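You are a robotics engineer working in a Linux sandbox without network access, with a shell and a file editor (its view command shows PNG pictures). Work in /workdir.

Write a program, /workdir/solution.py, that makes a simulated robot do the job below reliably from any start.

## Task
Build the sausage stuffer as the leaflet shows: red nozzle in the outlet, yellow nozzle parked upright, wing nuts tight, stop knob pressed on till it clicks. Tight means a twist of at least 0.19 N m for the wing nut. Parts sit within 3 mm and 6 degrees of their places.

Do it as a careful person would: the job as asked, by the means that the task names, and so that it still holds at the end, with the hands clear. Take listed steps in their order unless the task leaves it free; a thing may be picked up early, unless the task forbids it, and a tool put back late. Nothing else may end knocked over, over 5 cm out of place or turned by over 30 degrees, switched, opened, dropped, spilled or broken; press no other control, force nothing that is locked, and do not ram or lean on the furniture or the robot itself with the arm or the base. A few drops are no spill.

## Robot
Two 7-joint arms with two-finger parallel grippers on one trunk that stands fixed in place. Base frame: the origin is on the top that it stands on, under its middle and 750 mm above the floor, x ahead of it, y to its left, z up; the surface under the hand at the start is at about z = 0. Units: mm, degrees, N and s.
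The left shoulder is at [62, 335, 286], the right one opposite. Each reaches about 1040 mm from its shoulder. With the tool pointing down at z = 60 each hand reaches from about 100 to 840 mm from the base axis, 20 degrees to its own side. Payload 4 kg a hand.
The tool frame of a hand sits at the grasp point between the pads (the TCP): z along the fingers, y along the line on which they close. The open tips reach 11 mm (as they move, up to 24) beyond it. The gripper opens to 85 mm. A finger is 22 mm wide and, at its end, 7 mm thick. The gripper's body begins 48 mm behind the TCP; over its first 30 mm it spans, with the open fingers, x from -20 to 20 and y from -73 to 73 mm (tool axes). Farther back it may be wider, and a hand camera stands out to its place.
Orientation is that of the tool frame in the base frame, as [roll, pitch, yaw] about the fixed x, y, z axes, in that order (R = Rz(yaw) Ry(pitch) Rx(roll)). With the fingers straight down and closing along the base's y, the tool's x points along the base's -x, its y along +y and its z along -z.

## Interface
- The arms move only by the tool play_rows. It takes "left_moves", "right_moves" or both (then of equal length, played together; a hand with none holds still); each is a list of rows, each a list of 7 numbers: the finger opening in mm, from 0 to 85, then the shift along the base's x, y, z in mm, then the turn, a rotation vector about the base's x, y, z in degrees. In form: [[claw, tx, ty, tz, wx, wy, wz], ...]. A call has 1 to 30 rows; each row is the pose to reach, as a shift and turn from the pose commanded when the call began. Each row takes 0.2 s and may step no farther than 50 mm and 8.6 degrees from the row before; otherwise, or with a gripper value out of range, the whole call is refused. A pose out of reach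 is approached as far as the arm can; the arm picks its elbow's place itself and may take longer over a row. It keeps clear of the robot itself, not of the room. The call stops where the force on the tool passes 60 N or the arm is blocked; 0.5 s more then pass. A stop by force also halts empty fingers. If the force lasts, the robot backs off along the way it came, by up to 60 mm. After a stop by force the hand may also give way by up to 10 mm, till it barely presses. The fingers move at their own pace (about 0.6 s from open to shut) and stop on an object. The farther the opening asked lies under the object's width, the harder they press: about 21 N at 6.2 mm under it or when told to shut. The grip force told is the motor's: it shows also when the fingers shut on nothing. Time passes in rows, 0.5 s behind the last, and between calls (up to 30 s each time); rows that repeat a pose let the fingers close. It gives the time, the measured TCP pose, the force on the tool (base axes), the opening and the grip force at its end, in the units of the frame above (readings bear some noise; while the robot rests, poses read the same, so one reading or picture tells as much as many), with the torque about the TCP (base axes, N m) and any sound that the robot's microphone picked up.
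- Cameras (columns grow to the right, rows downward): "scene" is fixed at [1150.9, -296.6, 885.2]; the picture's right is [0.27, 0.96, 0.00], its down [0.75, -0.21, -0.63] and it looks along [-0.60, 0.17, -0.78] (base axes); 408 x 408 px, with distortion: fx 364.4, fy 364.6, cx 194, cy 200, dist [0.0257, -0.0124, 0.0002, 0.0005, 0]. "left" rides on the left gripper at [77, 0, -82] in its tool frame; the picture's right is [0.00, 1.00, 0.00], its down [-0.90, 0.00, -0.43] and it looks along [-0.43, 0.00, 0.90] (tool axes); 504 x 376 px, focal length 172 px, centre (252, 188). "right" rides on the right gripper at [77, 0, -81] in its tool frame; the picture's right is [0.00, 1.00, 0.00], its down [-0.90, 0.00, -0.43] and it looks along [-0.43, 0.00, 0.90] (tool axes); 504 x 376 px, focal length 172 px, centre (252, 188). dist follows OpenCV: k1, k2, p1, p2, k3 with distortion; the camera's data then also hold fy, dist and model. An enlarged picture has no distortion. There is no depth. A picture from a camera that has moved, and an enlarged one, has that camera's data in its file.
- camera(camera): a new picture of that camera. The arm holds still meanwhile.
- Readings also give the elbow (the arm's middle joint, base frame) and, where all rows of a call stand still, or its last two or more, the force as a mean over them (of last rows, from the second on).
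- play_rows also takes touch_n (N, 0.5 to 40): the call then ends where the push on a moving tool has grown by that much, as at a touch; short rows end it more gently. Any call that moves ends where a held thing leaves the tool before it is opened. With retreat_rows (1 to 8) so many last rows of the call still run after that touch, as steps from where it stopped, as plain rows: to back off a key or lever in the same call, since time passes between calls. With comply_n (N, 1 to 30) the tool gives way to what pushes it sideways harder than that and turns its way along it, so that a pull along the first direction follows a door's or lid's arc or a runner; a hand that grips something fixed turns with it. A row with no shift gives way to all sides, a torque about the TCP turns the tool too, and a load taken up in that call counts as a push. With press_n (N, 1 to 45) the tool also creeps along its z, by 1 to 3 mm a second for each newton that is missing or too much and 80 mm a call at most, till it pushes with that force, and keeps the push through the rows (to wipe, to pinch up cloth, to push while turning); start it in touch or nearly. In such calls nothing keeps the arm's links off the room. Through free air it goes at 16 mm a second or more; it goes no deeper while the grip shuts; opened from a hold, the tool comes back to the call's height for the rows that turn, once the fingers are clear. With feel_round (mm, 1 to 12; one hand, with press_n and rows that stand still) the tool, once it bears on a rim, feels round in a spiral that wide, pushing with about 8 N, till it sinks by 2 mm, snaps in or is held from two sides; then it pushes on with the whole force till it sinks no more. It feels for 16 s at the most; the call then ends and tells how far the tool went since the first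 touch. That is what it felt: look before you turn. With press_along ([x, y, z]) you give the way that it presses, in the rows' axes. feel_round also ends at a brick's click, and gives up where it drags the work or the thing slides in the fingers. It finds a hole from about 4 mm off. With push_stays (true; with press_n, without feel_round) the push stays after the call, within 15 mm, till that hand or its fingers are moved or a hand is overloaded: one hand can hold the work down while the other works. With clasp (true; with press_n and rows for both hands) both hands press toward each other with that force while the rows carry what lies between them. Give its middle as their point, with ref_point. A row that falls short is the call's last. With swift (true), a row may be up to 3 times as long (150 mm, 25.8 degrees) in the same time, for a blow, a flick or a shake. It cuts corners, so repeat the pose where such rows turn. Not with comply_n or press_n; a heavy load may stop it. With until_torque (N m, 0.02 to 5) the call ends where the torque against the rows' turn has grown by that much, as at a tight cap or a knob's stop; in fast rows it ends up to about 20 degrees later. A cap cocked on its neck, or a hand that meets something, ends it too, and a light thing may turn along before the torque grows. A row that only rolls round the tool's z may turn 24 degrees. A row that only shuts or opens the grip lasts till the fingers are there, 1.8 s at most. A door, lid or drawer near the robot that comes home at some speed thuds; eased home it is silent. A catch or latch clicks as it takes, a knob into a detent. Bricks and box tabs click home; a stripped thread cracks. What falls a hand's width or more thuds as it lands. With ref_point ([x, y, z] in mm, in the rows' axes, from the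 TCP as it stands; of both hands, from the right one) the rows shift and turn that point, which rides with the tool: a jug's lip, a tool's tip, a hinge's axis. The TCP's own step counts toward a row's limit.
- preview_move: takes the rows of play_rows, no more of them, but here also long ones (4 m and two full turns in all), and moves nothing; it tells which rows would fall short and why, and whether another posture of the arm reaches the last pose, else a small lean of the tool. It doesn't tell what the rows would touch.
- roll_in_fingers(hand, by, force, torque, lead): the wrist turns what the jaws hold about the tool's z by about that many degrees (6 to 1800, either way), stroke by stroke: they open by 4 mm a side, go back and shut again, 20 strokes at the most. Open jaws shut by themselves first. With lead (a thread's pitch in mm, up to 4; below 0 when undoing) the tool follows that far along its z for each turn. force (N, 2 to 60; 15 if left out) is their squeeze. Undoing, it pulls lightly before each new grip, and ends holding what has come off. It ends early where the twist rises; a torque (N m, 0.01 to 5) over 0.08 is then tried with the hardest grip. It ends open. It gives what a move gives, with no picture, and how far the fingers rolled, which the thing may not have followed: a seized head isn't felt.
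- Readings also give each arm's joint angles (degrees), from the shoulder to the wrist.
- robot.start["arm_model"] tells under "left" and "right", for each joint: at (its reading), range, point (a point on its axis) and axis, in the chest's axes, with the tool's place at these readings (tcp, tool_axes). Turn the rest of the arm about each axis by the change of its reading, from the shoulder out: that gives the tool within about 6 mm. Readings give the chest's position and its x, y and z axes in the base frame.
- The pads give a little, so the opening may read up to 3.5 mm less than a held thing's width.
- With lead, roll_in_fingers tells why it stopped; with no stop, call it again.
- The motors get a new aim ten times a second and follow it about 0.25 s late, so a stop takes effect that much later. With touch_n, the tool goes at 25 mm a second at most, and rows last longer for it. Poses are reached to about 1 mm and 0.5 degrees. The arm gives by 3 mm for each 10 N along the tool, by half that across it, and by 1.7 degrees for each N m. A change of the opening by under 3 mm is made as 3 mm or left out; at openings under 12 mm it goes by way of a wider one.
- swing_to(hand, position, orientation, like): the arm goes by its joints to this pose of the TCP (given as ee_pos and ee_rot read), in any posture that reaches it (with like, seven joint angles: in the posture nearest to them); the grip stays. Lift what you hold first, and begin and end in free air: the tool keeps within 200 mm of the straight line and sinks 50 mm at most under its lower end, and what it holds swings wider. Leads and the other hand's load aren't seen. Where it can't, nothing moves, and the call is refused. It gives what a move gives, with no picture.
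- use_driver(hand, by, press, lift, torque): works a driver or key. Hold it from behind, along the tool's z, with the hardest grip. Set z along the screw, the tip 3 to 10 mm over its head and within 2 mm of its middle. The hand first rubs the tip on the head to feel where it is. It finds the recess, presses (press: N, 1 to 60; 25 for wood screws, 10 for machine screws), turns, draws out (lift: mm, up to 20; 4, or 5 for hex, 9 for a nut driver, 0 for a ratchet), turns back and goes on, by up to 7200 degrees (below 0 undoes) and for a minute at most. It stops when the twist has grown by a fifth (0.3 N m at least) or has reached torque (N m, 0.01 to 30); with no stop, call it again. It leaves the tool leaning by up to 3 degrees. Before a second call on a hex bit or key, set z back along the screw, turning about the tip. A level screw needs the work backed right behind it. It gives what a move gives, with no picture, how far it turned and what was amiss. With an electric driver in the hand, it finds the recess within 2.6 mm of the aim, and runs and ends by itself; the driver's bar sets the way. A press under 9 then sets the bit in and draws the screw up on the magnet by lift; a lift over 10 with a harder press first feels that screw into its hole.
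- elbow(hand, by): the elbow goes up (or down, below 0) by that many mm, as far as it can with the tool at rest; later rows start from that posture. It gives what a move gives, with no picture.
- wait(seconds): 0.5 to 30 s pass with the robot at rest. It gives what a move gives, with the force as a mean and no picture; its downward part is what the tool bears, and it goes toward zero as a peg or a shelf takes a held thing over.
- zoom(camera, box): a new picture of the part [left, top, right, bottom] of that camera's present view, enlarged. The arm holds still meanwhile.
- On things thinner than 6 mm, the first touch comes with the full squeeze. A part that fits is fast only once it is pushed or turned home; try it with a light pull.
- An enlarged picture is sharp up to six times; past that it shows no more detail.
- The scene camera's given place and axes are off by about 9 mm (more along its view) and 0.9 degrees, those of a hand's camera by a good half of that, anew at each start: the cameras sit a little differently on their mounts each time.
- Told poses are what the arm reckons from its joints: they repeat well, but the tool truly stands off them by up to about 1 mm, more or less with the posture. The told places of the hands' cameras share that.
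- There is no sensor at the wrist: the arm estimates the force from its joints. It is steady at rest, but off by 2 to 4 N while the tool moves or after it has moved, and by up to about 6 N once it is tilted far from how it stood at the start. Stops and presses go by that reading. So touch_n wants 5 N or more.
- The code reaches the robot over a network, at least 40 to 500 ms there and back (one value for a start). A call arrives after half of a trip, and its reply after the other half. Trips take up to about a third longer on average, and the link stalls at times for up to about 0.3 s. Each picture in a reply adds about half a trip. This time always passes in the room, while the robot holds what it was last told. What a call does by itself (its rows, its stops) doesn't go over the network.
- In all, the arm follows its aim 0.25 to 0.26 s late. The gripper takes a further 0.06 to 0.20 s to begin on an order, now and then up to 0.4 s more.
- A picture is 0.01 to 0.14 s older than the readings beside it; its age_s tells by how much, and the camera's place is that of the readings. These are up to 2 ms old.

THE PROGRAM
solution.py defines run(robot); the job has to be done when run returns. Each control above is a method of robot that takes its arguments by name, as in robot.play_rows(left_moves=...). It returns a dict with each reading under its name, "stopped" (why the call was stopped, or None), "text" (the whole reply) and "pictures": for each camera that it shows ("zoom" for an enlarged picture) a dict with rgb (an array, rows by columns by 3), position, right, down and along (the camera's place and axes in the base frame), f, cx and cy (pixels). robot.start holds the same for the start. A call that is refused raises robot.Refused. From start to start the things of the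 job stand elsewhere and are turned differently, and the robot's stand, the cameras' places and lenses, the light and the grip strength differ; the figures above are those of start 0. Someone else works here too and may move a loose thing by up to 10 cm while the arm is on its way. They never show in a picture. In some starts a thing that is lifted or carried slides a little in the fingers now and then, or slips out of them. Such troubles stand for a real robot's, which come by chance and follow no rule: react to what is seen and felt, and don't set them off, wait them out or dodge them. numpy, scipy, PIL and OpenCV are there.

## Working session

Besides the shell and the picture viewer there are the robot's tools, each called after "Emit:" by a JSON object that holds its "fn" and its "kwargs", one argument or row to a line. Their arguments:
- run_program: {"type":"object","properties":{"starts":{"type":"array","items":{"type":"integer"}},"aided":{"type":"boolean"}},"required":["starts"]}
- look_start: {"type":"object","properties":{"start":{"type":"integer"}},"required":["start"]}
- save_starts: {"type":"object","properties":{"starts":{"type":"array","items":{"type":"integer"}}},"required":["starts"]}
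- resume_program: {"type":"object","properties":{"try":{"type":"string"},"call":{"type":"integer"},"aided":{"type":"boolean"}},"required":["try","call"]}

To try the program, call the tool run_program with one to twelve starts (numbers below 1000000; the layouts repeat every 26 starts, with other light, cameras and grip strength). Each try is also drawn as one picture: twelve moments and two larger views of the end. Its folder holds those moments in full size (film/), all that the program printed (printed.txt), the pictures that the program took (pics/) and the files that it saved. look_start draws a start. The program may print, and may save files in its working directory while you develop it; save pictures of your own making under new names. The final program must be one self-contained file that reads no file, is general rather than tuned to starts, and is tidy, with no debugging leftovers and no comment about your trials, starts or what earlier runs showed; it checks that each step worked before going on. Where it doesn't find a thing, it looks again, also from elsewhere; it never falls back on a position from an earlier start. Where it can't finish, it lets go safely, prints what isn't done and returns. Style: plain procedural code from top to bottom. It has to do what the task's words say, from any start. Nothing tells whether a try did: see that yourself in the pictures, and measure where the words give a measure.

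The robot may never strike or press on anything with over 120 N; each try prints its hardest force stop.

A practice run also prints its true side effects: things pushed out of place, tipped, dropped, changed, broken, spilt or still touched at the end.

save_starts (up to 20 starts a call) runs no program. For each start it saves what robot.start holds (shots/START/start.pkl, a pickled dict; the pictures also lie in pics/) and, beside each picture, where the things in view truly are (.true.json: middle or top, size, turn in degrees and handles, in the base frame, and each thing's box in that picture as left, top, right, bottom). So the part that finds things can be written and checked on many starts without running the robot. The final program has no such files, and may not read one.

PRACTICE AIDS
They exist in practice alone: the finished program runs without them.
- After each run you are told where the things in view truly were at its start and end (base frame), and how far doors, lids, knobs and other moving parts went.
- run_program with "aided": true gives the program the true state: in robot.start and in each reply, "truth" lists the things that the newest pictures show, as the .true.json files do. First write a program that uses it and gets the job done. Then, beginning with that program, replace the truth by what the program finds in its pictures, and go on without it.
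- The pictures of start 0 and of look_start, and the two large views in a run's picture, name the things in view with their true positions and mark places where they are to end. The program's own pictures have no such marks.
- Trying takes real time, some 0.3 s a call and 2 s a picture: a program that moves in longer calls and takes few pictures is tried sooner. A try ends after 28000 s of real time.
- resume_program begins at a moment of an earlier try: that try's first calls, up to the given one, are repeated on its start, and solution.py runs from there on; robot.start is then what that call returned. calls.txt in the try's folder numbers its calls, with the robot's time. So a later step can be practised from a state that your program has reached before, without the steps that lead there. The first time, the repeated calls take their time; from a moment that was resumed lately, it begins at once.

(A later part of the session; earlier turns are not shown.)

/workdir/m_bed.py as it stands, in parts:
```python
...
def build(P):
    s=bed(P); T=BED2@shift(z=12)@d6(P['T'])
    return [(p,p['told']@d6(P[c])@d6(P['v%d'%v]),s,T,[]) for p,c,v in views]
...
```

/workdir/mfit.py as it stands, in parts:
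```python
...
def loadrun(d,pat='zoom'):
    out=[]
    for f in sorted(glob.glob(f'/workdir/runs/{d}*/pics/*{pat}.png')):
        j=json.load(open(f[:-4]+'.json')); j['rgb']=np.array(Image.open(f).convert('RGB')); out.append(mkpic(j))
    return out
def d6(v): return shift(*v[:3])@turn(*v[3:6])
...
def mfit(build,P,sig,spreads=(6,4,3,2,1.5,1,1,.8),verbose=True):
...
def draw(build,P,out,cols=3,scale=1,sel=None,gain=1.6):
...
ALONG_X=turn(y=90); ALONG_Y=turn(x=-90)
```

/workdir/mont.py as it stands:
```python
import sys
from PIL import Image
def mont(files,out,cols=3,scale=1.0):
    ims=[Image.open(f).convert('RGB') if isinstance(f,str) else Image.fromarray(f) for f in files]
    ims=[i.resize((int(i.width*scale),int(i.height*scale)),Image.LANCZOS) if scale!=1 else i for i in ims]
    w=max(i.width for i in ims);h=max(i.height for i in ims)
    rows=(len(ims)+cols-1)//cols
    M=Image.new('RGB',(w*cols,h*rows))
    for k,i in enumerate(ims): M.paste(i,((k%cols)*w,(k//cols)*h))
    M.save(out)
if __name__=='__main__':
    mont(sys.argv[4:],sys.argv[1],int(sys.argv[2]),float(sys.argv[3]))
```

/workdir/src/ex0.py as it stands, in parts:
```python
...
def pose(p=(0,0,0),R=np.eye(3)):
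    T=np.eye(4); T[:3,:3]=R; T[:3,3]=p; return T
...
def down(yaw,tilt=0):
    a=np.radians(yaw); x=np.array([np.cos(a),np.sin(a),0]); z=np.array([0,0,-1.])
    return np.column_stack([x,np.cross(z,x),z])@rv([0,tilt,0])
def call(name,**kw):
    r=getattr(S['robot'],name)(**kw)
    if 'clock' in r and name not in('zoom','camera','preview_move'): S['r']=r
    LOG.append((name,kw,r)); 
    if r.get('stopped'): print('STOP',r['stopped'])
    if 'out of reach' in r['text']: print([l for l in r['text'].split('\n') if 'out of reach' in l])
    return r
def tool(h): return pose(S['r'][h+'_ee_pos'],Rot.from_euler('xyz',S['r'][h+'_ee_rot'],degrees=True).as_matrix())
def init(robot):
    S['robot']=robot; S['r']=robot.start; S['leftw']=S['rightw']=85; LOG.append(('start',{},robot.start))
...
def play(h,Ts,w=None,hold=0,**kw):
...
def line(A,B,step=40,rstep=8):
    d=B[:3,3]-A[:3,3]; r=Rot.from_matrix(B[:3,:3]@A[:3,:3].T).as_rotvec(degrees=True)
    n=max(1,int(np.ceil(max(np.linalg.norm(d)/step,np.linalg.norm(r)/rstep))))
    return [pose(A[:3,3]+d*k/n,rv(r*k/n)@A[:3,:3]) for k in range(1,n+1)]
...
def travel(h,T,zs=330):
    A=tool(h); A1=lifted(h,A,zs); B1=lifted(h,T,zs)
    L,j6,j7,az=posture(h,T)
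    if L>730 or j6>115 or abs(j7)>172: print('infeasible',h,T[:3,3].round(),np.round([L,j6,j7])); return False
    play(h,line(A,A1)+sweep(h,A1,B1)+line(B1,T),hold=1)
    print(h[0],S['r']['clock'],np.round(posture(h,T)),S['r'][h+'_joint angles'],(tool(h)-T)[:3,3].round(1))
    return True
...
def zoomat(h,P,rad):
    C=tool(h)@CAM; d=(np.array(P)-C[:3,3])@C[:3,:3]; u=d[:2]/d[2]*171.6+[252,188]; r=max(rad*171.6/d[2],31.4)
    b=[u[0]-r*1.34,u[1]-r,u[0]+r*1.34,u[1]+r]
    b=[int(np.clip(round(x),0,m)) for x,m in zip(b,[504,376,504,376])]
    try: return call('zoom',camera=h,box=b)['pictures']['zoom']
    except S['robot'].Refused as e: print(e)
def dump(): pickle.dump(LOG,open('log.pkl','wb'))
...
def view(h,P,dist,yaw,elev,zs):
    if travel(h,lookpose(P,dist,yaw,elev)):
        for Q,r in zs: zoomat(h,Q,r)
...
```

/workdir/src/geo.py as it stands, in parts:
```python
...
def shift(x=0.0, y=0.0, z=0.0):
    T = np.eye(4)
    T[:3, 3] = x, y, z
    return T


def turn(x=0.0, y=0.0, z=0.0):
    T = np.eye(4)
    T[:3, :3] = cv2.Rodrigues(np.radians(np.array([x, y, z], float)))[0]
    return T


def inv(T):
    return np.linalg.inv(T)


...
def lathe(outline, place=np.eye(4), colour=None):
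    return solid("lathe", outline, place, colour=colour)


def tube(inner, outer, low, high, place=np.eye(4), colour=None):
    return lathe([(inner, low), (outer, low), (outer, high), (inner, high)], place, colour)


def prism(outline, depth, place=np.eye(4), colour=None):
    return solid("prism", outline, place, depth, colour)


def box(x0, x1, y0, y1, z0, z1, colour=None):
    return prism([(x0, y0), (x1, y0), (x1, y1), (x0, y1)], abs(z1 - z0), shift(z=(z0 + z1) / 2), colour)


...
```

View /tmp/a.png

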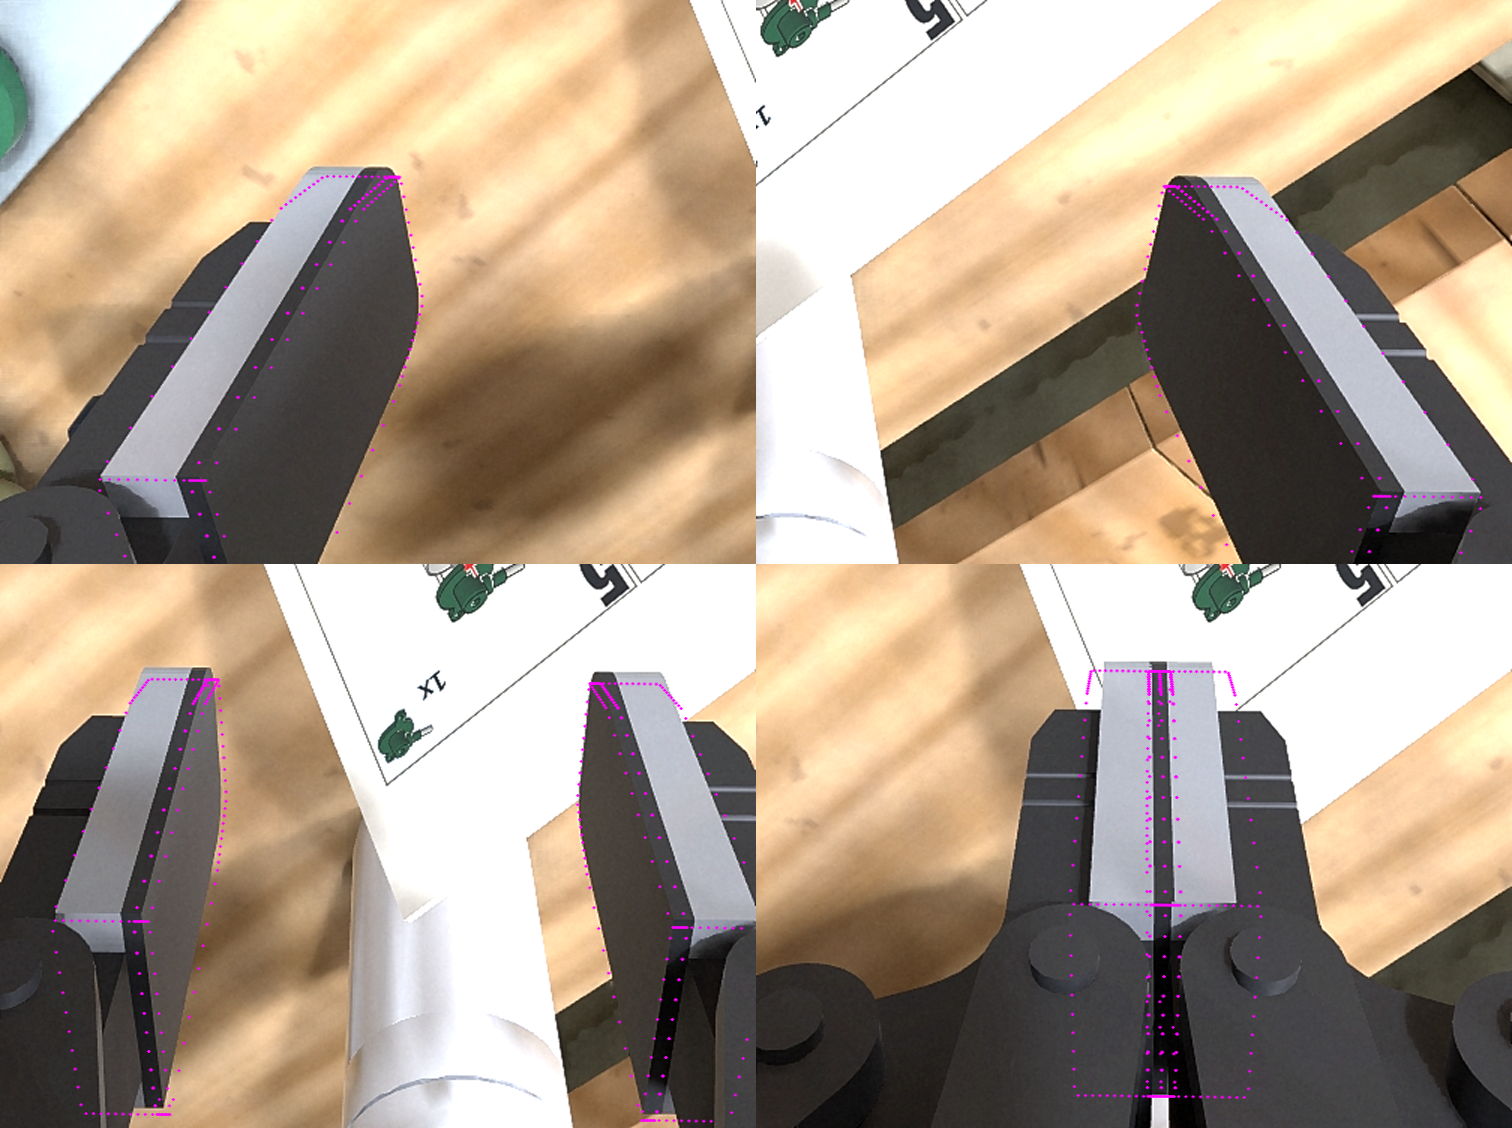

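```bash
cd /workdir; cat > t.py <<'E'
import m_bed,m_fin
from mfit import *
def pads(P,w,tip):
    g=lambda k:float(P[k]); s=[]
    h=[(g('hx'),-g('ln'))]+[(g('hx')-g('rc')*(1-np.cos(a)),-g('rc')*(1-np.sin(a))) for a in np.radians([0,22.5,45,67.5,90])]
    o=h+[(-x,z) for x,z in h[::-1]]
    for k in(-1,1):
        s.append(prism(o,g('t1'),shift(0,k*(w/2+g('t1')/2),tip)@turn(x=90)))
        s.append(prism(o,g('t2'),shift(0,k*(w/2+g('t1')+g('t2')/2),tip)@turn(x=90)))
    return s
P=pickle.load(open('bedP.pkl','rb')); P.update(hx=11,ln=37.5,rc=4,t1=1.8,t2=5,w85=86,w40=41.6,z85=11,z40=22.5,ch=18,ry=66.0)
R=m_fin.R
def fb(P):
    out=[]
    for i,k in enumerate(['85','85','40']):
        w=float(P['w'+k]);z=float(P['z'+k]); T=R[i]['told']@inv(inv(m_fin.zs[2][0])@R[2]['told'])
        out.append((R[i],R[i]['told']@d6(P['cR']),pads(P,w,z),T,[([box(-20,20,-70,70,z-80,z-38.5),box(-20,20,w/2+2.5,70,z-80,z-36),box(-20,20,-70,-w/2-2.5,z-80,z-36)],T)]))
    return out
cs=[4,4,4,.5,.5,.5]
P=mfit(fb,P,dict(cR=[1,1,1,.1,.1,.1],w85=1,w40=1,z40=1,z85=1,rc=1),(4,3,2,1.5))
fs=dict(cR=cs,w85=1,w40=1,z40=1,z85=1,rc=1,t1=.3,t2=.3,ln=.5,hx=.3)
sig={k:1 for k in m_bed.P if np.ndim(P[k])==0 and k not in('ry',)}
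sig.update(cL=cs,T=[3,1,0,0,0,0]); sig.update({'v%d'%i:[.5,.5,.5,.08,.08,.08] for i in range(5)}); sig.update(fs)
P=mfit(lambda P:fb(P)+m_bed.build(P),P,sig,(1.5,1.5,1,1))
pickle.dump(P,open('bedP2.pkl','wb'))
draw(fb,P,'/tmp/a.png',3,1,gain=2.2)
E
python3 t.py
cat > m_parts.py <<'E'
from mfit import *
R=loadrun('007'); L=loadrun('005'); B=pickle.load(open('bedP2.pkl','rb'))
def at(x,y,z,yaw=0): return shift(x,y,z)@turn(z=yaw)
def G(P): return lambda k:float(P[k])
def head(P):
    g=G(P); s=[tube(g('b'),g('pr'),g('p0'),g('p1')),lathe([(g('b'),g('p1')),(g('hr'),g('p1')),(g('hr'),g('hc')),(g('ht'),52),(g('b'),52)]),
      lathe([(0,15),(g('r1'),15),(g('r1'),g('x1')),(g('r2'),g('x2')),(g('r2'),g('x3')),(0,g('x3'))],shift(z=g('sz'))@turn(y=-90)),tube(0,g('r3'),g('x3'),g('x4'),shift(z=g('sz'))@turn(y=-90))]
    for k in(-1,1): s+=[tube(g('eb'),g('er'),g('e0'),g('e1'),shift(0,k*66)),box(-g('ew'),g('ew'),k*40,k*58,g('e0'),g('e1'))]
    return s
PH=dict(b=6.5,pr=45,p0=4,p1=16,hr=20,hc=50,ht=18,r1=13,x1=32,x2=35,r2=9,x3=55,sz=36,r3=5.5,x4=87,eb=4.5,er=13,e0=4,e1=16,ew=10,T=np.zeros(6))
def bh(P): return [(L[i],L[i]['told']@d6(B['cL']),head(P),at(194,130,12,-99)@shift(21)@d6(P['T']),[]) for i in(7,8)]
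def red(P):
    g=G(P); return [lathe([(g('i0'),0),(g('sr')-g('c'),0),(g('sr'),g('c')),(g('sr'),g('f0')),(g('fr'),g('f0')),(g('fr'),g('f1')),(g('r1'),g('f1')),(g('r1'),g('z1')),(g('r2'),g('z2')),(g('r3'),115),(g('i1'),115)])]
PR=dict(i0=8,sr=11.5,c=1.5,f0=18,fr=16.5,f1=22,r1=11.5,z1=32,r2=10,z2=60,r3=10,i1=8,T=np.zeros(6))
def br(P): return [(L[i],L[i]['told']@d6(B['cL']),red(P),at(338,278,33.5,169)@ALONG_X@shift(z=-57.5)@d6(P['T']),[]) for i in(9,)]
PY=dict(PR,r2=6.5,r3=5.5,i1=4)
def by(P): return [(L[i],L[i]['told']@d6(B['cL']),red(P),at(392,160,12)@d6(P['T']),[]) for i in(11,)]
def fork(P):
    g=G(P); h=[(g('iw'),g('iz')),(g('iw'),0),(24,0),(24,g('sz')),(g('tw'),g('sz')),(g('tw'),g('cz')),(g('cw'),70)]
    return [prism(h+[(-x,z) for x,z in h[::-1]],g('t'),turn(z=90)@turn(x=90))]
PF=dict(iw=12,iz=38,sz=50,tw=13,cz=65,cw=10,t=4,T=[0,0,0,0,3,0])
def bf(P): return [(L[i],L[i]['told']@d6(B['cL']),fork(P),at(503,133,47,135)@d6(P['T'])@shift(z=-35),[]) for i in(10,11)]
def crank(P):
    g=G(P); return [tube(6,g('hr'),0,g('hl')),box(8,g('ax'),-g('aw'),g('aw'),g('a0'),g('a1')),lathe([(0,g('a1')),(g('k0'),g('a1')),(g('k1'),g('kz1')),(g('k2'),g('kz2')),(g('k3'),96),(0,96)],shift(g('kx')))]
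PC=dict(hr=13,hl=32,ax=72,aw=8,a0=26,a1=32,k0=7,k1=11,kz1=45,k2=12,kz2=85,k3=8,kx=64,T=np.zeros(6))
def bc(P): return [(R[i],R[i]['told']@d6(B['cR']),crank(P),at(732,-137,25,135)@turn(z=180)@turn(x=90)@shift(-31.5,0,-48)@d6(P['T']),[]) for i in(13,)]
def nut(P):
    g=G(P); s=[tube(g('b'),g('r'),0,g('h'))]
    for k in(-1,1): s.append(prism([(k*g('y0'),g('z0')),(k*g('y1'),g('z1')),(k*g('y2'),g('z2')),(k*g('y3'),g('z3')),(k*g('y4'),g('z4')),(k*g('y5'),g('z5'))],g('t'),turn(z=90)@turn(x=90)))
    return s
PN=dict(b=4,r=9,h=11,y0=8,z0=3,y1=15,z1=8,y2=19,z2=17,y3=16,z3=21,y4=11,z4=19,y5=7,z5=11,t=4,T=np.zeros(6),T2=np.zeros(6))
def bn(P): return [(R[i],R[i]['told']@d6(B['cR']),nut(P),at(584,140,0,165)@d6(P['T']),[]) for i in(21,23)]+[(L[10],L[10]['told']@d6(B['cL']),nut(P),at(584,140,0,165)@d6(P['T2']),[])]
def knob(P):
    g=G(P); return [lathe([(5,0),(g('r'),0),(g('r'),g('z1')),(g('r2'),g('z2')),(0,g('h')),(0,18),(5,18)])]
PK=dict(r=13,z1=20,r2=10,z2=25,h=27,T=np.zeros(6))
def bk(P): return [(R[i],R[i]['told']@d6(B['cR']),knob(P),at(652,74,13,41)@ALONG_X@shift(z=-13.5)@d6(P['T']),[]) for i in(19,20,22)]
ALL=[(bh,PH),(br,PR),(by,PY),(bf,PF),(bc,PC),(bn,PN),(bk,PK)]
def drawall(ALL,out='/tmp/b.png'):
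    draw(lambda _:sum([b({k:np.array(v,float) for k,v in P.items()}) for b,P in ALL],[]),{},out,3,1,gain=1.8)
if __name__=='__main__': drawall(ALL)
E
python3 m_parts.py
```

```text
q 0.9 rms 0.46
cR=[-2.06, 0.16, 1.78, -0.2, -0.24, -0.59]; w85=86.35~0.35; w40=40.99~0.18; z40=22.78~0.61; z85=11.07~0.59; rc=4.41~0.19
q 0.68 rms 0.45
x0=-59.53~0.11; x1=101.12~0.12; hw=84.49~0.09; th=11.11~0.20; pr=46.01~0.04; ph=49.14~0.20; br=36.35~0.04; bc=58.78~0.26; bt=34.31~0.04; bh=62.34~0.20; dr=11.89~0.03; ob=11.85~0.07; oc=13.76~0.06; oz=35.15~0.19; ox=85.16~0.07; si=12.59~0.04; so=16.64~0.04; sh=27.01~0.20; sx=72.45~0.06; sy=-60.36~0.06; rr=3.91~0.03; rh=200.45~0.24; cr=7.76~0.04; ch=17.03~0.24; gx0=78.65~0.08; gx1=99.66~0.08; gy0=25.13~0.03; gy1=29.81~0.04; gh=49.27~0.20; lx0=95.73~0.09; ly0=18.66~0.05; lh=49.25~0.20; or=20.1~0.04; cL=[-0.31, -0.07, 7.16, 0.2, 0.61, -0.27]; T=[-21.2, 0.6, 0.0, 0.0, 0.0, 0.0]; v0=[-0.36, -0.33, 0.0, -0.1, 0.08, 0.05]; v1=[-0.21, 0.51, 0.08, 0.04, -0.13, -0.07]; v2=[0.15, -0.14, 0.19, 0.08, 0.02, 0.04]; v3=[0.22, 0.05, -0.11, 0.1, 0.02, -0.02]; v4=[-0.23, -0.06, 0.13, -0.1, -0.02, 0.02]; cR=[-1.99, 0.53, 3.6, -0.14, -0.26, -0.59]; w85=85.26~0.32; w40=40.57~0.16; z40=23.13~0.45; z85=11.53~0.42; rc=4.76~0.21; t1=1.58~0.04; t2=5.04~0.05; ln=37.5~0.50; hx=10.97~0.09
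```

View /tmp/b.png

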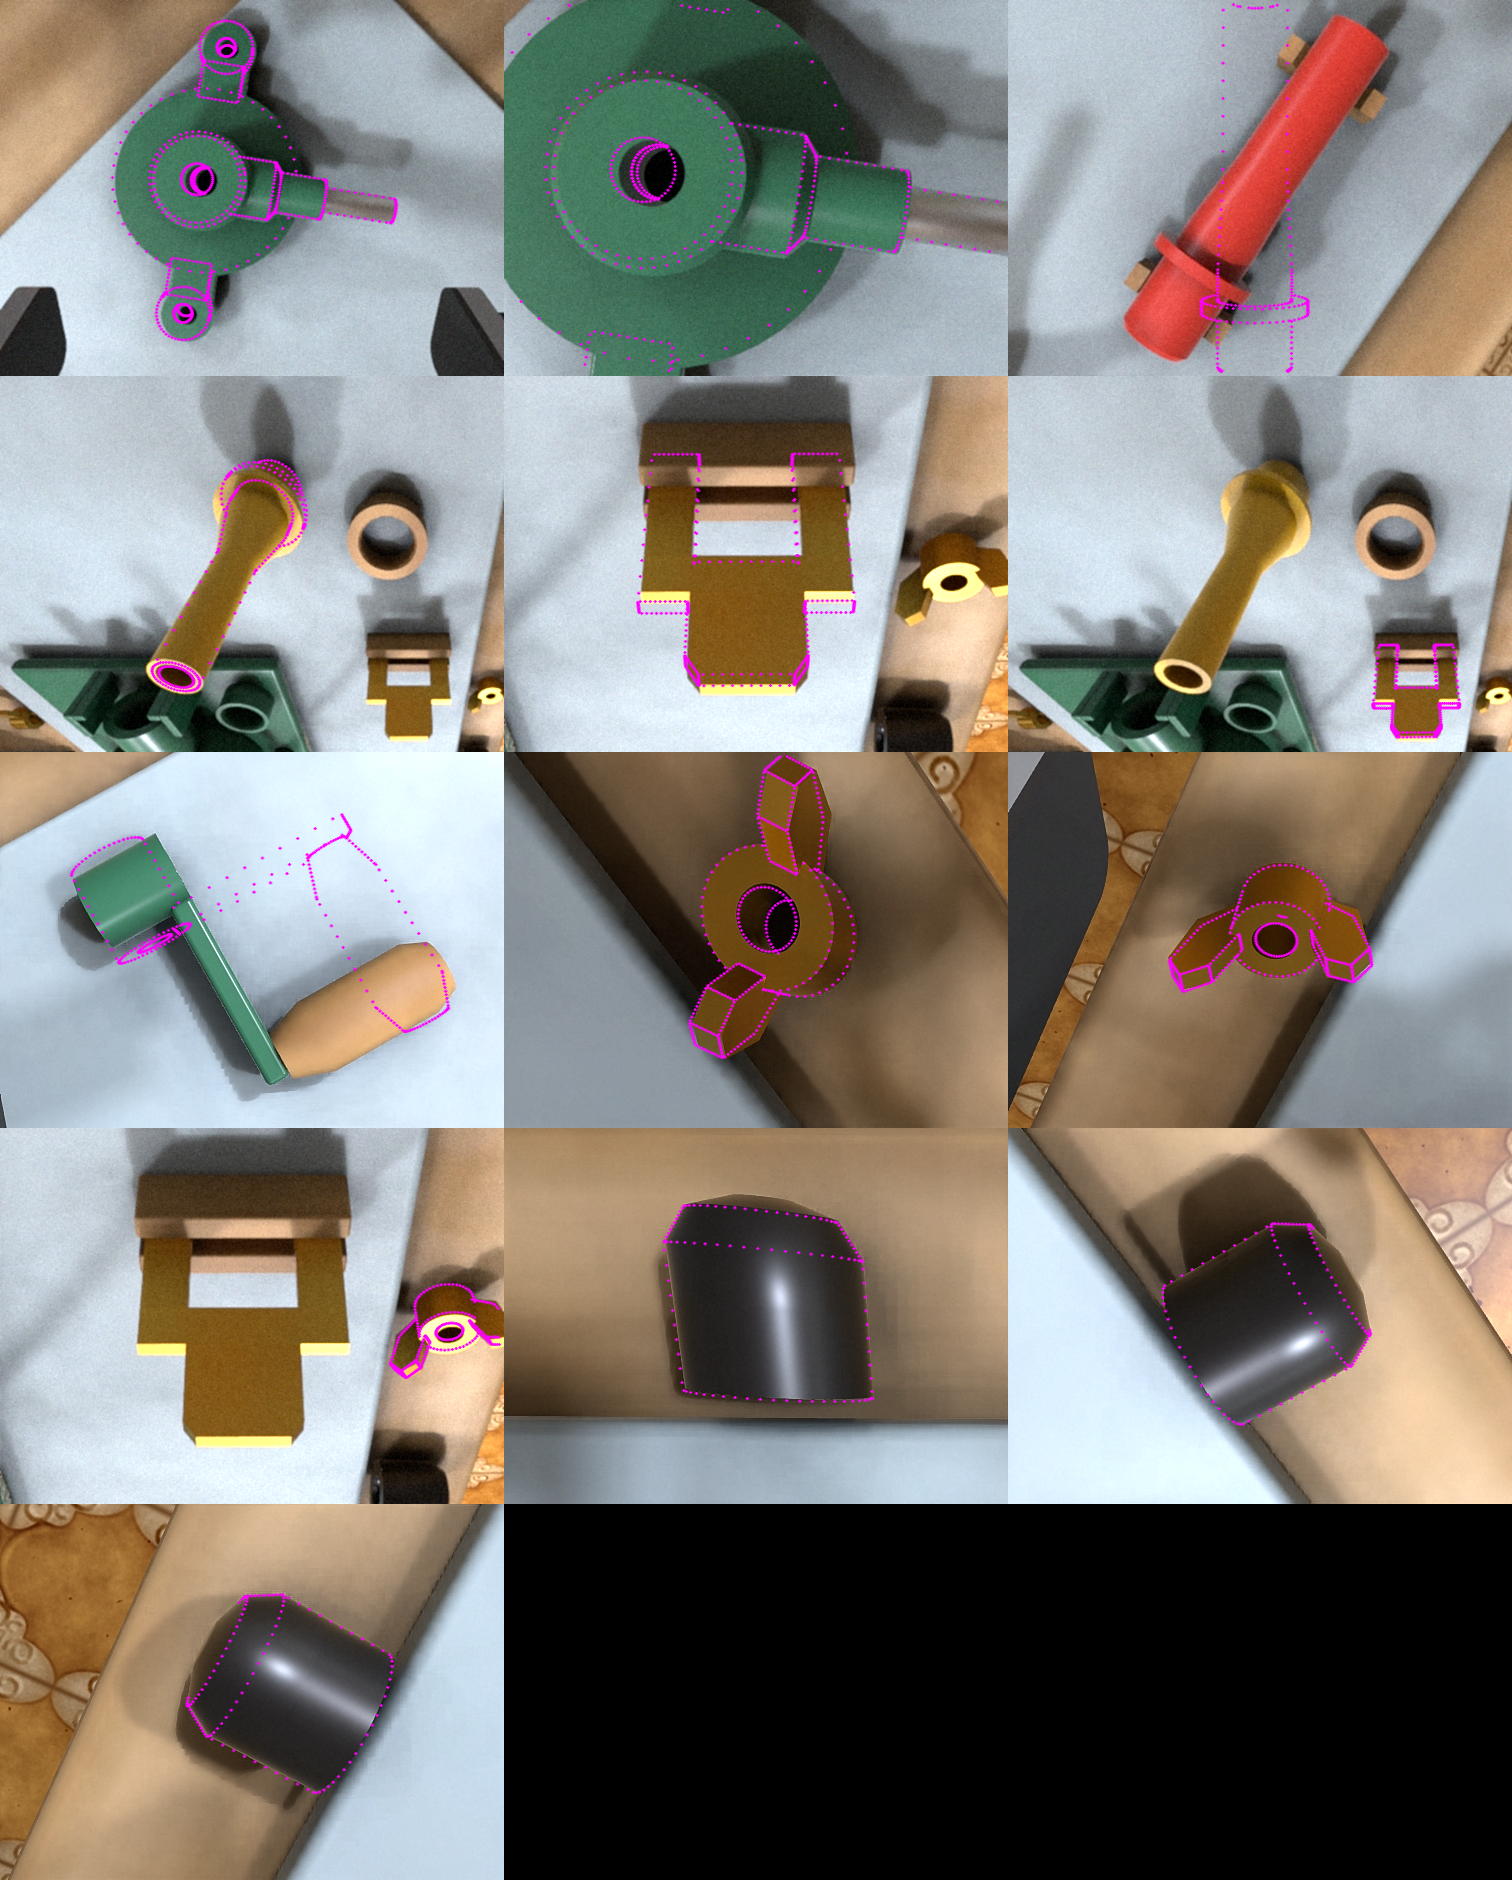

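```bash
cd /workdir; cat > body.py <<'E'
def run(robot):
    init(robot)
    bed=np.array([445.2,-48.3,0]); B=lambda a,b,c: bed+a*u+b*v+c*z
    call('swing_to',hand='right',position=[400,-300,380],orientation=[180,0,0],like=[5,10,0,90,0,80,0])
    H=B(304,51,35)+[0,-15,0]
    view('left',H,330,-60,28,[(H,85),(H,45)])
    view('left',H,300,-5,25,[(H,85),(H,45),(B(306,-155,34),60)])
    view('left',B(306,-155,34),240,45,50,[(B(306,-155,34),60),(B(185,-110,70),65)])
    view('left',B(185,-110,70),260,20,25,[(B(185,-110,70),65),(B(88,-170,50),45)])
    travel('left',pose([300,450,380],down(30)))
    Pi=B(-272,4,104)
    view('right',Pi,300,-20,45,[(Pi,105),(Pi+[0,0,75],25),(Pi-[0,0,85],45),(B(-154,16,72),75)])
    view('right',Pi,270,100,50,[(Pi,105),(Pi+[0,0,75],25),(Pi-[0,0,85],45),(B(-154,16,72),75),(B(-393,-45,25),55)])
    C=B(-265,-141,25)
    view('right',C,230,110,55,[(C,62),(C+30*u-31*v,25)])
    travel('right',pose([400,-130,400],down(0)))
    travel('left',pose([400,140,400],down(90,-30)))
    P=tool('right')
    for w,yaw in ((85,0),(45,0),(18,0)):
        play('right',line(tool('right'),pose(P[:3,3],down(90))),w=w,hold=3)
        if w==85: zoomat('left',P[:3,3]+[0,0,120],150)
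    for w in (18,45,85):
        play('right',line(tool('right'),pose(P[:3,3],down(0))),w=w,hold=3)
        if w==85: zoomat('left',P[:3,3]+[0,0,120],150)
    for w in (18,45,85):
        play('right',line(tool('right'),pose(P[:3,3],down(90))),w=w,hold=3)
        zoomat('left',P[:3,3]+[0,0,60],90)
    dump()
E
cat src/ex0.py body.py > solution.py
```

```text
(no output)
```

Emit:
{"fn": "run_program", "kwargs": {
  "starts": [2]
}}

```text
start 2: the program ran to its end; ended at 72 s after 40 calls; force stops 0; side effects: none; picture: runs/008_start2/film.png
truly, at the start (base frame, mm): barrel gasket middle [755.0, -295.0, 23.0], turned 135.0 degrees; stuffer barrel middle [543.0, -169.0, 72.0], turned 42.0 degrees; stuffer piston middle [634.0, -244.0, 104.0], turned -41.0 degrees; gear head middle [194.0, 130.0, 38.0], turned -99.0 degrees; thick washer middle [668.0, -32.0, 22.0], turned 135.0 degrees; thick washer middle [629.0, 7.0, 22.0], turned 135.0 degrees; stuffer crank middle [732.0, -137.0, 25.0], turned 135.0 degrees; wide nozzle middle [338.0, 278.0, 34.0], turned 169.0 degrees; thin nozzle middle [392.0, 160.0, 70.0], turned -140.0 degrees; nozzle fork middle [503.0, 133.0, 47.0], turned 135.0 degrees; wing nut middle [584.0, 140.0, 11.0], turned 165.0 degrees; wing nut middle [340.0, -148.0, 8.0], turned 136.0 degrees; stop knob middle [652.0, 74.0, 13.0], turned 131.0 degrees; sausage stuffer leaflet middle [467.0, -412.0, 133.0], turned 136.0 degrees; stuffer bed middle [445.0, -49.0, 113.0], turned 135.0 degrees; stuffer board middle [484.0, -25.0, 16.0], turned 135.0 degrees
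truly, at the end (base frame, mm): barrel gasket middle [755.0, -295.0, 23.0], turned 135.0 degrees; stuffer barrel middle [543.0, -169.0, 72.0], turned 42.0 degrees; stuffer piston middle [634.0, -244.0, 104.0], turned -41.0 degrees; gear head middle [194.0, 130.0, 38.0], turned -99.0 degrees; thick washer middle [668.0, -32.0, 22.0], turned 135.0 degrees; thick washer middle [629.0, 7.0, 22.0], turned 135.0 degrees; stuffer crank middle [732.0, -137.0, 25.0], turned 135.0 degrees; wide nozzle middle [338.0, 278.0, 34.0], turned 169.0 degrees; thin nozzle middle [392.0, 160.0, 70.0], turned -140.0 degrees; nozzle fork middle [503.0, 133.0, 47.0], turned 135.0 degrees; wing nut middle [584.0, 140.0, 11.0], turned 165.0 degrees; wing nut middle [340.0, -148.0, 8.0], turned 136.0 degrees; stop knob middle [652.0, 74.0, 13.0], turned 131.0 degrees; stuffer bed middle [445.0, -49.0, 113.0], turned 135.0 degrees; stuffer board middle [484.0, -25.0, 16.0], turned 135.0 degrees; sausage stuffer leaflet middle [467.0, -412.0, 133.0], turned 136.0 degrees
['left hand out of reach, approached as far as the arm can: row 24 (row 24: the arm would meet the other arm; short by 15.0 mm and 0.0 degrees)']
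l 13.9 [633. 103.  -1. -59.] [53.2, 50.7, -12.6, 63.9, 7.2, 102.9, -5.3] [-5.   8.8 10.1]
l 19.3 [557.  89.  17. -27.] [27.8, 45.4, 2.2, 82.7, -14.5, 89.6, -15.6] [-0.4  0.  -0.6]
l 24.6 [413.  57.  32.   7.] [7.6, 21.5, 19.3, 113.7, -17.8, 59.4, -22.8] [-0.2 -0.   0.5]
l 29.3 [646. 103.  24.  -6.] [10.0, 55.7, 11.4, 57.0, -22.8, 105.8, -18.9] [ 0.2  0.3 -0.6]
l 33.3 [483.  87.   4.  26.] [-0.4, -7.7, 22.4, 99.6, 2.9, 87.4, -7.7] [-0.5 -0.7  0.6]
infeasible right [ 740. -282.  265.] [822. 127. -25.]
r 37.6 [653.  86.  75.  24.] [16.6, 43.9, -16.6, 54.7, 25.1, 87.7, 68.4] [-0.7  0.3  0.1]
r 41.8 [718.  90.  86.  24.] [20.7, 67.3, -16.6, 23.7, 24.7, 91.1, 82.7] [ 0.6 -0.7 -0.6]
r 47.6 [578.  92. -31.  31.] [26.8, 11.3, -4.4, 76.5, 0.7, 92.4, -31.1] [-0.3  0.6  1. ]
l 50.7 [511.  81.  92.  -6.] [10.0, 3.8, 4.8, 93.0, -30.5, 81.3, -90.9] [0.1 0.7 0.4]
```

```bash
cd /workdir; d=$(ls -d runs/*|tail -1); ls $d/pics/*zoom*.png | wc -l;  python3 mont.py /tmp/a.png 5 0.62 $(ls $d/pics/*zoom*.png)
```

```text
21
```

View /tmp/a.png

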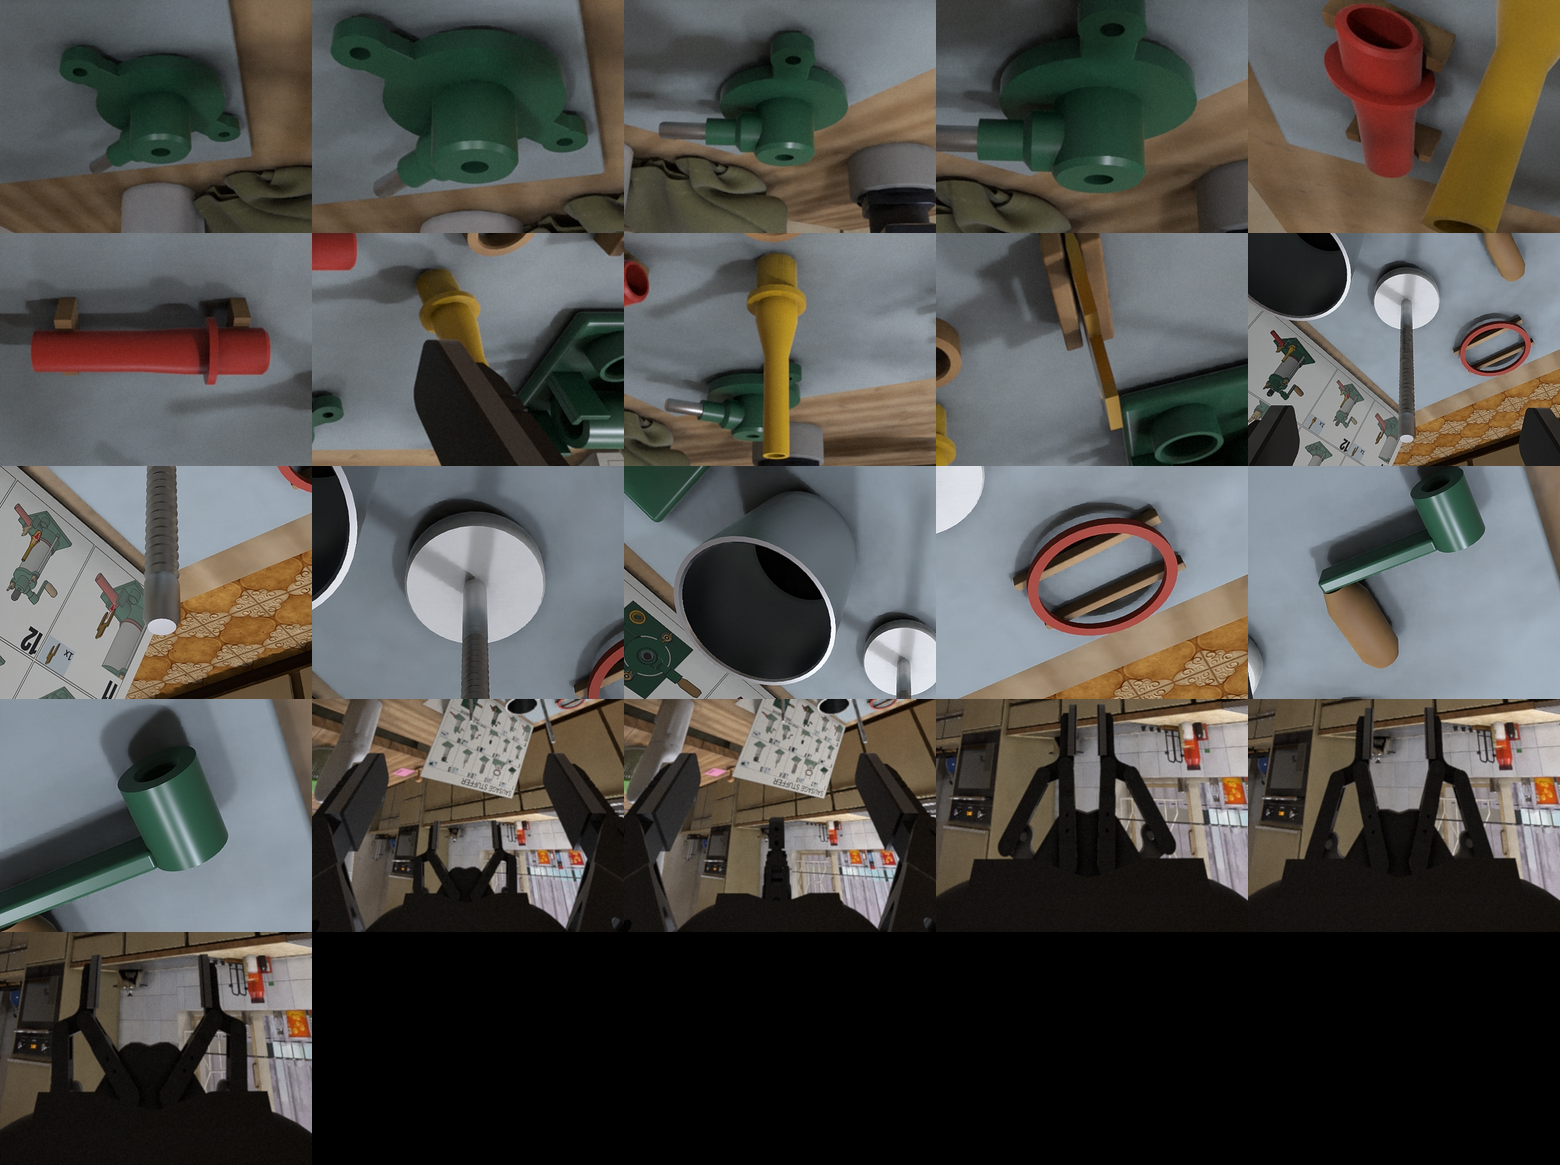

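```bash
cd /workdir; cat > t.py <<'E'
from m_parts import *
N=loadrun('008')
def cam(p,c,P,v): return p['told']@d6(B[c])@d6(P['v%d'%v])
def run(name,P,shape,T,views,fix=(),Ts=[2,2,0,0,0,2],first=(10,7,5,3),occ=lambda P:[]):
    P=dict(P); nv=max(v for _,_,v in views)+1
    for i in range(nv): P['v%d'%i]=np.zeros(6)
    b=lambda P:[(p,cam(p,c,P,v),shape(P),T(P),occ(P)) for p,c,v in views]
    sig={'v%d'%i:[.7,.7,.7,.1,.1,.1] for i in range(nv)}; sig['T']=Ts
    P=mfit(b,P,sig,first,verbose=False)
    sig.update({k:1 for k in P if P[k].ndim==0 and k not in fix}); print(name)
    P=mfit(b,P,sig,(3,3,2,2,1.5,1,1)); OUT.append((lambda P,b=b:b(P)[:3],P)); return P
OUT=[]
PH.update(p0=8,p1=16,e0=8,e1=16,b=6,eb=4.8)
def head2(P): return head(P)+[tube(0,36,0,float(P['p0']))]
run('head',PH,head2,lambda P:at(194,130,12,-99)@shift(21)@d6(P['T']),[(N[1],'cL',0),(N[2],'cL',1),(L[7],'cL',2),(N[0],'cL',0),(N[3],'cL',1),(L[8],'cL',2)])
PR.update(f0=22,f1=26)
run('red',PR,red,lambda P:at(338,278,33.5,135)@ALONG_X@shift(z=-57.5)@d6(P['T']),[(N[4],'cL',0),(N[5],'cL',1),(L[9],'cL',2)],Ts=[1,2,2,1,1,0])
PY.update(f0=22,f1=26,r3=6.3,z1=34)
run('yellow',PY,red,lambda P:at(392,160,12)@d6(P['T']),[(N[7],'cL',0),(L[11],'cL',1)],Ts=[2,2,0,0,0,0])
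PF.update(sz=47,iz=36,T=[0,0,0,0,-3,0])
run('fork',PF,fork,lambda P:at(503,133,47,135)@d6(P['T'])@shift(z=-35),[(N[8],'cL',0),(L[10],'cL',1),(L[11],'cL',1)],Ts=[2,2,0,0,2,1],occ=lambda P:[([box(-9,9,-28,28,0,16)],at(503,133,12,135))])
run('crank',PC,crank,lambda P:at(732,-137,25,135)@turn(y=-90)@turn(z=90)@shift(-31.5,0,-48)@d6(P['T']),[(R[13],'cR',0),(N[14],'cR',1),(N[15],'cR',1)],Ts=[2,1,2,2,2,2])
run('nut',PN,nut,lambda P:at(584,140,0,165)@d6(P['T']),[(R[21],'cR',0),(R[23],'cR',1),(L[10],'cL',2)],fix=())
run('knob',PK,knob,lambda P:at(652,74,13,41)@ALONG_X@shift(z=-13.5)@d6(P['T']),[(R[19],'cR',0),(R[20],'cR',1),(R[22],'cR',2)],Ts=[.3,2,2,2,.1,0])
def piston(P):
    g=G(P); return [lathe([(0,0),(g('r')-g('c0'),0),(g('r'),g('c0')),(g('r'),g('h')-g('c1')),(g('r')-g('c1'),g('h')),(0,g('h'))]),lathe([(0,g('h')),(g('rr'),g('h')),(g('rr'),g('rz')),(g('rt'),184),(0,184)])]
run('piston',dict(r=36.5,c0=2,c1=1,h=14,rr=5,rz=182,rt=3.5,T=np.zeros(6)),piston,lambda P:at(634,-244,12)@d6(P['T']),[(N[9],'cR',0),(N[10],'cR',0),(N[11],'cR',0)],Ts=[2,2,0,0,0,0])
run('barrel',dict(ri=37,ro=40,T=np.zeros(6)),lambda P:[tube(float(P['ri']),float(P['ro']),0,120)],lambda P:at(543,-169,12)@d6(P['T']),[(N[12],'cR',0),(R[17],'cR',1)],Ts=[2,2,0,0,0,0])
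run('gasket',dict(ri=37,ro=43,h=6,T=np.zeros(6)),lambda P:[tube(float(P['ri']),float(P['ro']),0,float(P['h']))],lambda P:at(755,-295,20)@d6(P['T']),[(N[13],'cR',0),(R[16],'cR',1),(R[14],'cR',2)],Ts=[2,2,0,0,0,0])
run('washer',dict(ri=4.5,ro=11.5,h=4,T=np.zeros(6)),lambda P:[tube(float(P['ri']),float(P['ro']),0,float(P['h']))],lambda P:at(668,-32,20)@d6(P['T']),[(R[18],'cR',0),(R[15],'cR',1)],Ts=[2,2,0,0,0,0])
draw(lambda _:sum([b(P) for b,P in OUT],[]),{},'/tmp/b.png',4,1,gain=1.8,sel=[0,1,2,3,4,6,8,11,13,14,21,22])
E
python3 t.py | sed 's/~[0-9.]*//g'
```

```text
head
q 0.63 rms 0.47
v0=[-0.06, 0.21, -0.0, -0.08, 0.03, 0.08]; v1=[0.42, 0.4, -0.24, -0.09, -0.04, 0.04]; v2=[0.17, -0.08, 0.35, 0.03, -0.24, -0.1]; T=[-1.25, 0.36, 0.0, 0.0, 0.0, 0.44]; b=6.48; pr=45.86; p0=5.8; p1=15.93; hr=20.96; hc=48.91; ht=18.95; r1=14.01; x1=29.99; x2=33.89; r2=9.28; x3=53.82; sz=34.12; r3=5.89; x4=85.25; eb=4.4; er=12.96; e0=6.12; e1=15.85; ew=11.1
red
q 0.6 rms 0.54
v0=[-0.78, -0.64, 0.88, -0.02, 0.04, -0.03]; v1=[0.35, 0.23, -0.9, -0.02, 0.04, 0.04]; v2=[-0.8, 0.03, -0.09, -0.02, -0.08, 0.03]; T=[-0.06, 0.1, -0.8, -0.02, -0.04, 0.0]; i0=8.74; sr=11.98; c=1.68; f0=25.66; fr=16.76; f1=25.73; r1=11.83; z1=31.78; r2=10.41; z2=59.93; r3=10.16; i1=8.04
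yellow
q 0.66 rms 0.52
v0=[-0.01, 0.36, -0.31, -0.02, 0.03, 0.07]; v1=[-0.04, 0.22, -0.29, 0.04, -0.02, -0.01]; T=[-0.25, -0.6, 0.0, 0.0, 0.0, 0.0]; i0=8.0; sr=11.64; c=0.79; f0=24.97; fr=16.7; f1=25.13; r1=12.0; z1=35.28; r2=6.33; z2=61.04; r3=6.7; i1=4.25
fork
q 0.75 rms 0.55
v0=[0.41, 0.39, 0.37, -0.03, -0.04, 0.03]; v1=[0.53, 0.18, -0.45, -0.02, 0.03, -0.11]; T=[-0.55, -0.86, 0.0, 0.0, -3.03, 0.42]; iw=13.03; iz=35.95; sz=46.02; tw=12.83; cz=65.91; cw=10.13; t=4.27
crank
q 0.67 rms 0.41
v0=[0.12, 0.13, 0.08, -0.01, 0.02, 0.03]; v1=[-0.38, 0.03, -0.72, 0.01, 0.0, -0.03]; T=[-2.75, 1.06, 3.78, -0.42, 0.48, -0.64]; hr=13.0; hl=30.38; ax=74.52; aw=7.6; a0=23.56; a1=29.06; k0=7.93; k1=12.6; kz1=44.29; k2=12.29; kz2=82.79; k3=6.03; kx=69.42
nut
q 0.79 rms 0.36
v0=[-0.06, -0.16, 0.66, -0.01, -0.02, -0.0]; v1=[0.05, 0.01, 0.31, -0.0, 0.01, -0.0]; v2=[0.15, 0.08, -0.07, 0.01, 0.01, -0.02]; T=[-0.57, -0.02, 0.0, 0.0, 0.0, -0.07]; b=4.3; r=8.98; h=11.82; y0=8.26; z0=2.55; y1=15.96; z1=6.99; y2=18.93; z2=16.8; y3=15.95; z3=20.8; y4=10.91; z4=19.82; y5=6.96; z5=11.78; t=4.06
knob
q 0.68 rms 0.3
v0=[0.09, 0.28, -0.37, -0.0, -0.01, -0.01]; v1=[0.03, -0.12, -0.0, 0.01, -0.0, 0.0]; v2=[-0.03, 0.1, -0.29, -0.0, -0.0, -0.0]; T=[0.13, 0.05, 0.1, -0.13, 0.01, 0.0]; r=12.94; z1=20.08; r2=9.94; z2=25.05; h=27.0
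piston
q 0.77 rms 0.36
v0=[0.03, -0.5, 0.4, -0.11, -0.05, -0.04]; T=[-0.05, -1.05, 0.0, 0.0, 0.0, 0.0]; r=35.11; c0=-0.52; c1=0.03; h=15.06; rr=5.85; rz=183.91; rt=3.5
barrel
q 0.72 rms 0.37
v0=[0.11, -0.17, 0.45, -0.03, -0.01, -0.02]; v1=[-0.19, 0.24, 1.0, 0.12, -0.02, -0.0]; T=[0.81, -0.42, 0.0, 0.0, 0.0, 0.0]; ri=37.62; ro=39.95
gasket
q 0.91 rms 0.35
v0=[-0.2, -0.02, -0.3, -0.01, -0.02, -0.0]; v1=[0.29, -0.07, 0.24, 0.0, 0.02, 0.0]; v2=[-0.12, -0.14, 0.17, -0.02, -0.04, -0.01]; T=[0.29, -0.32, 0.0, 0.0, 0.0, 0.0]; ri=37.1; ro=43.2; h=4.69
washer
q 0.86 rms 0.22
v0=[0.16, 0.22, -0.08, -0.01, 0.01, -0.0]; v1=[-0.22, -0.0, -0.2, -0.0, -0.03, 0.0]; T=[0.67, 0.26, 0.0, 0.0, 0.0, 0.0]; ri=4.51; ro=11.5; h=3.86
```

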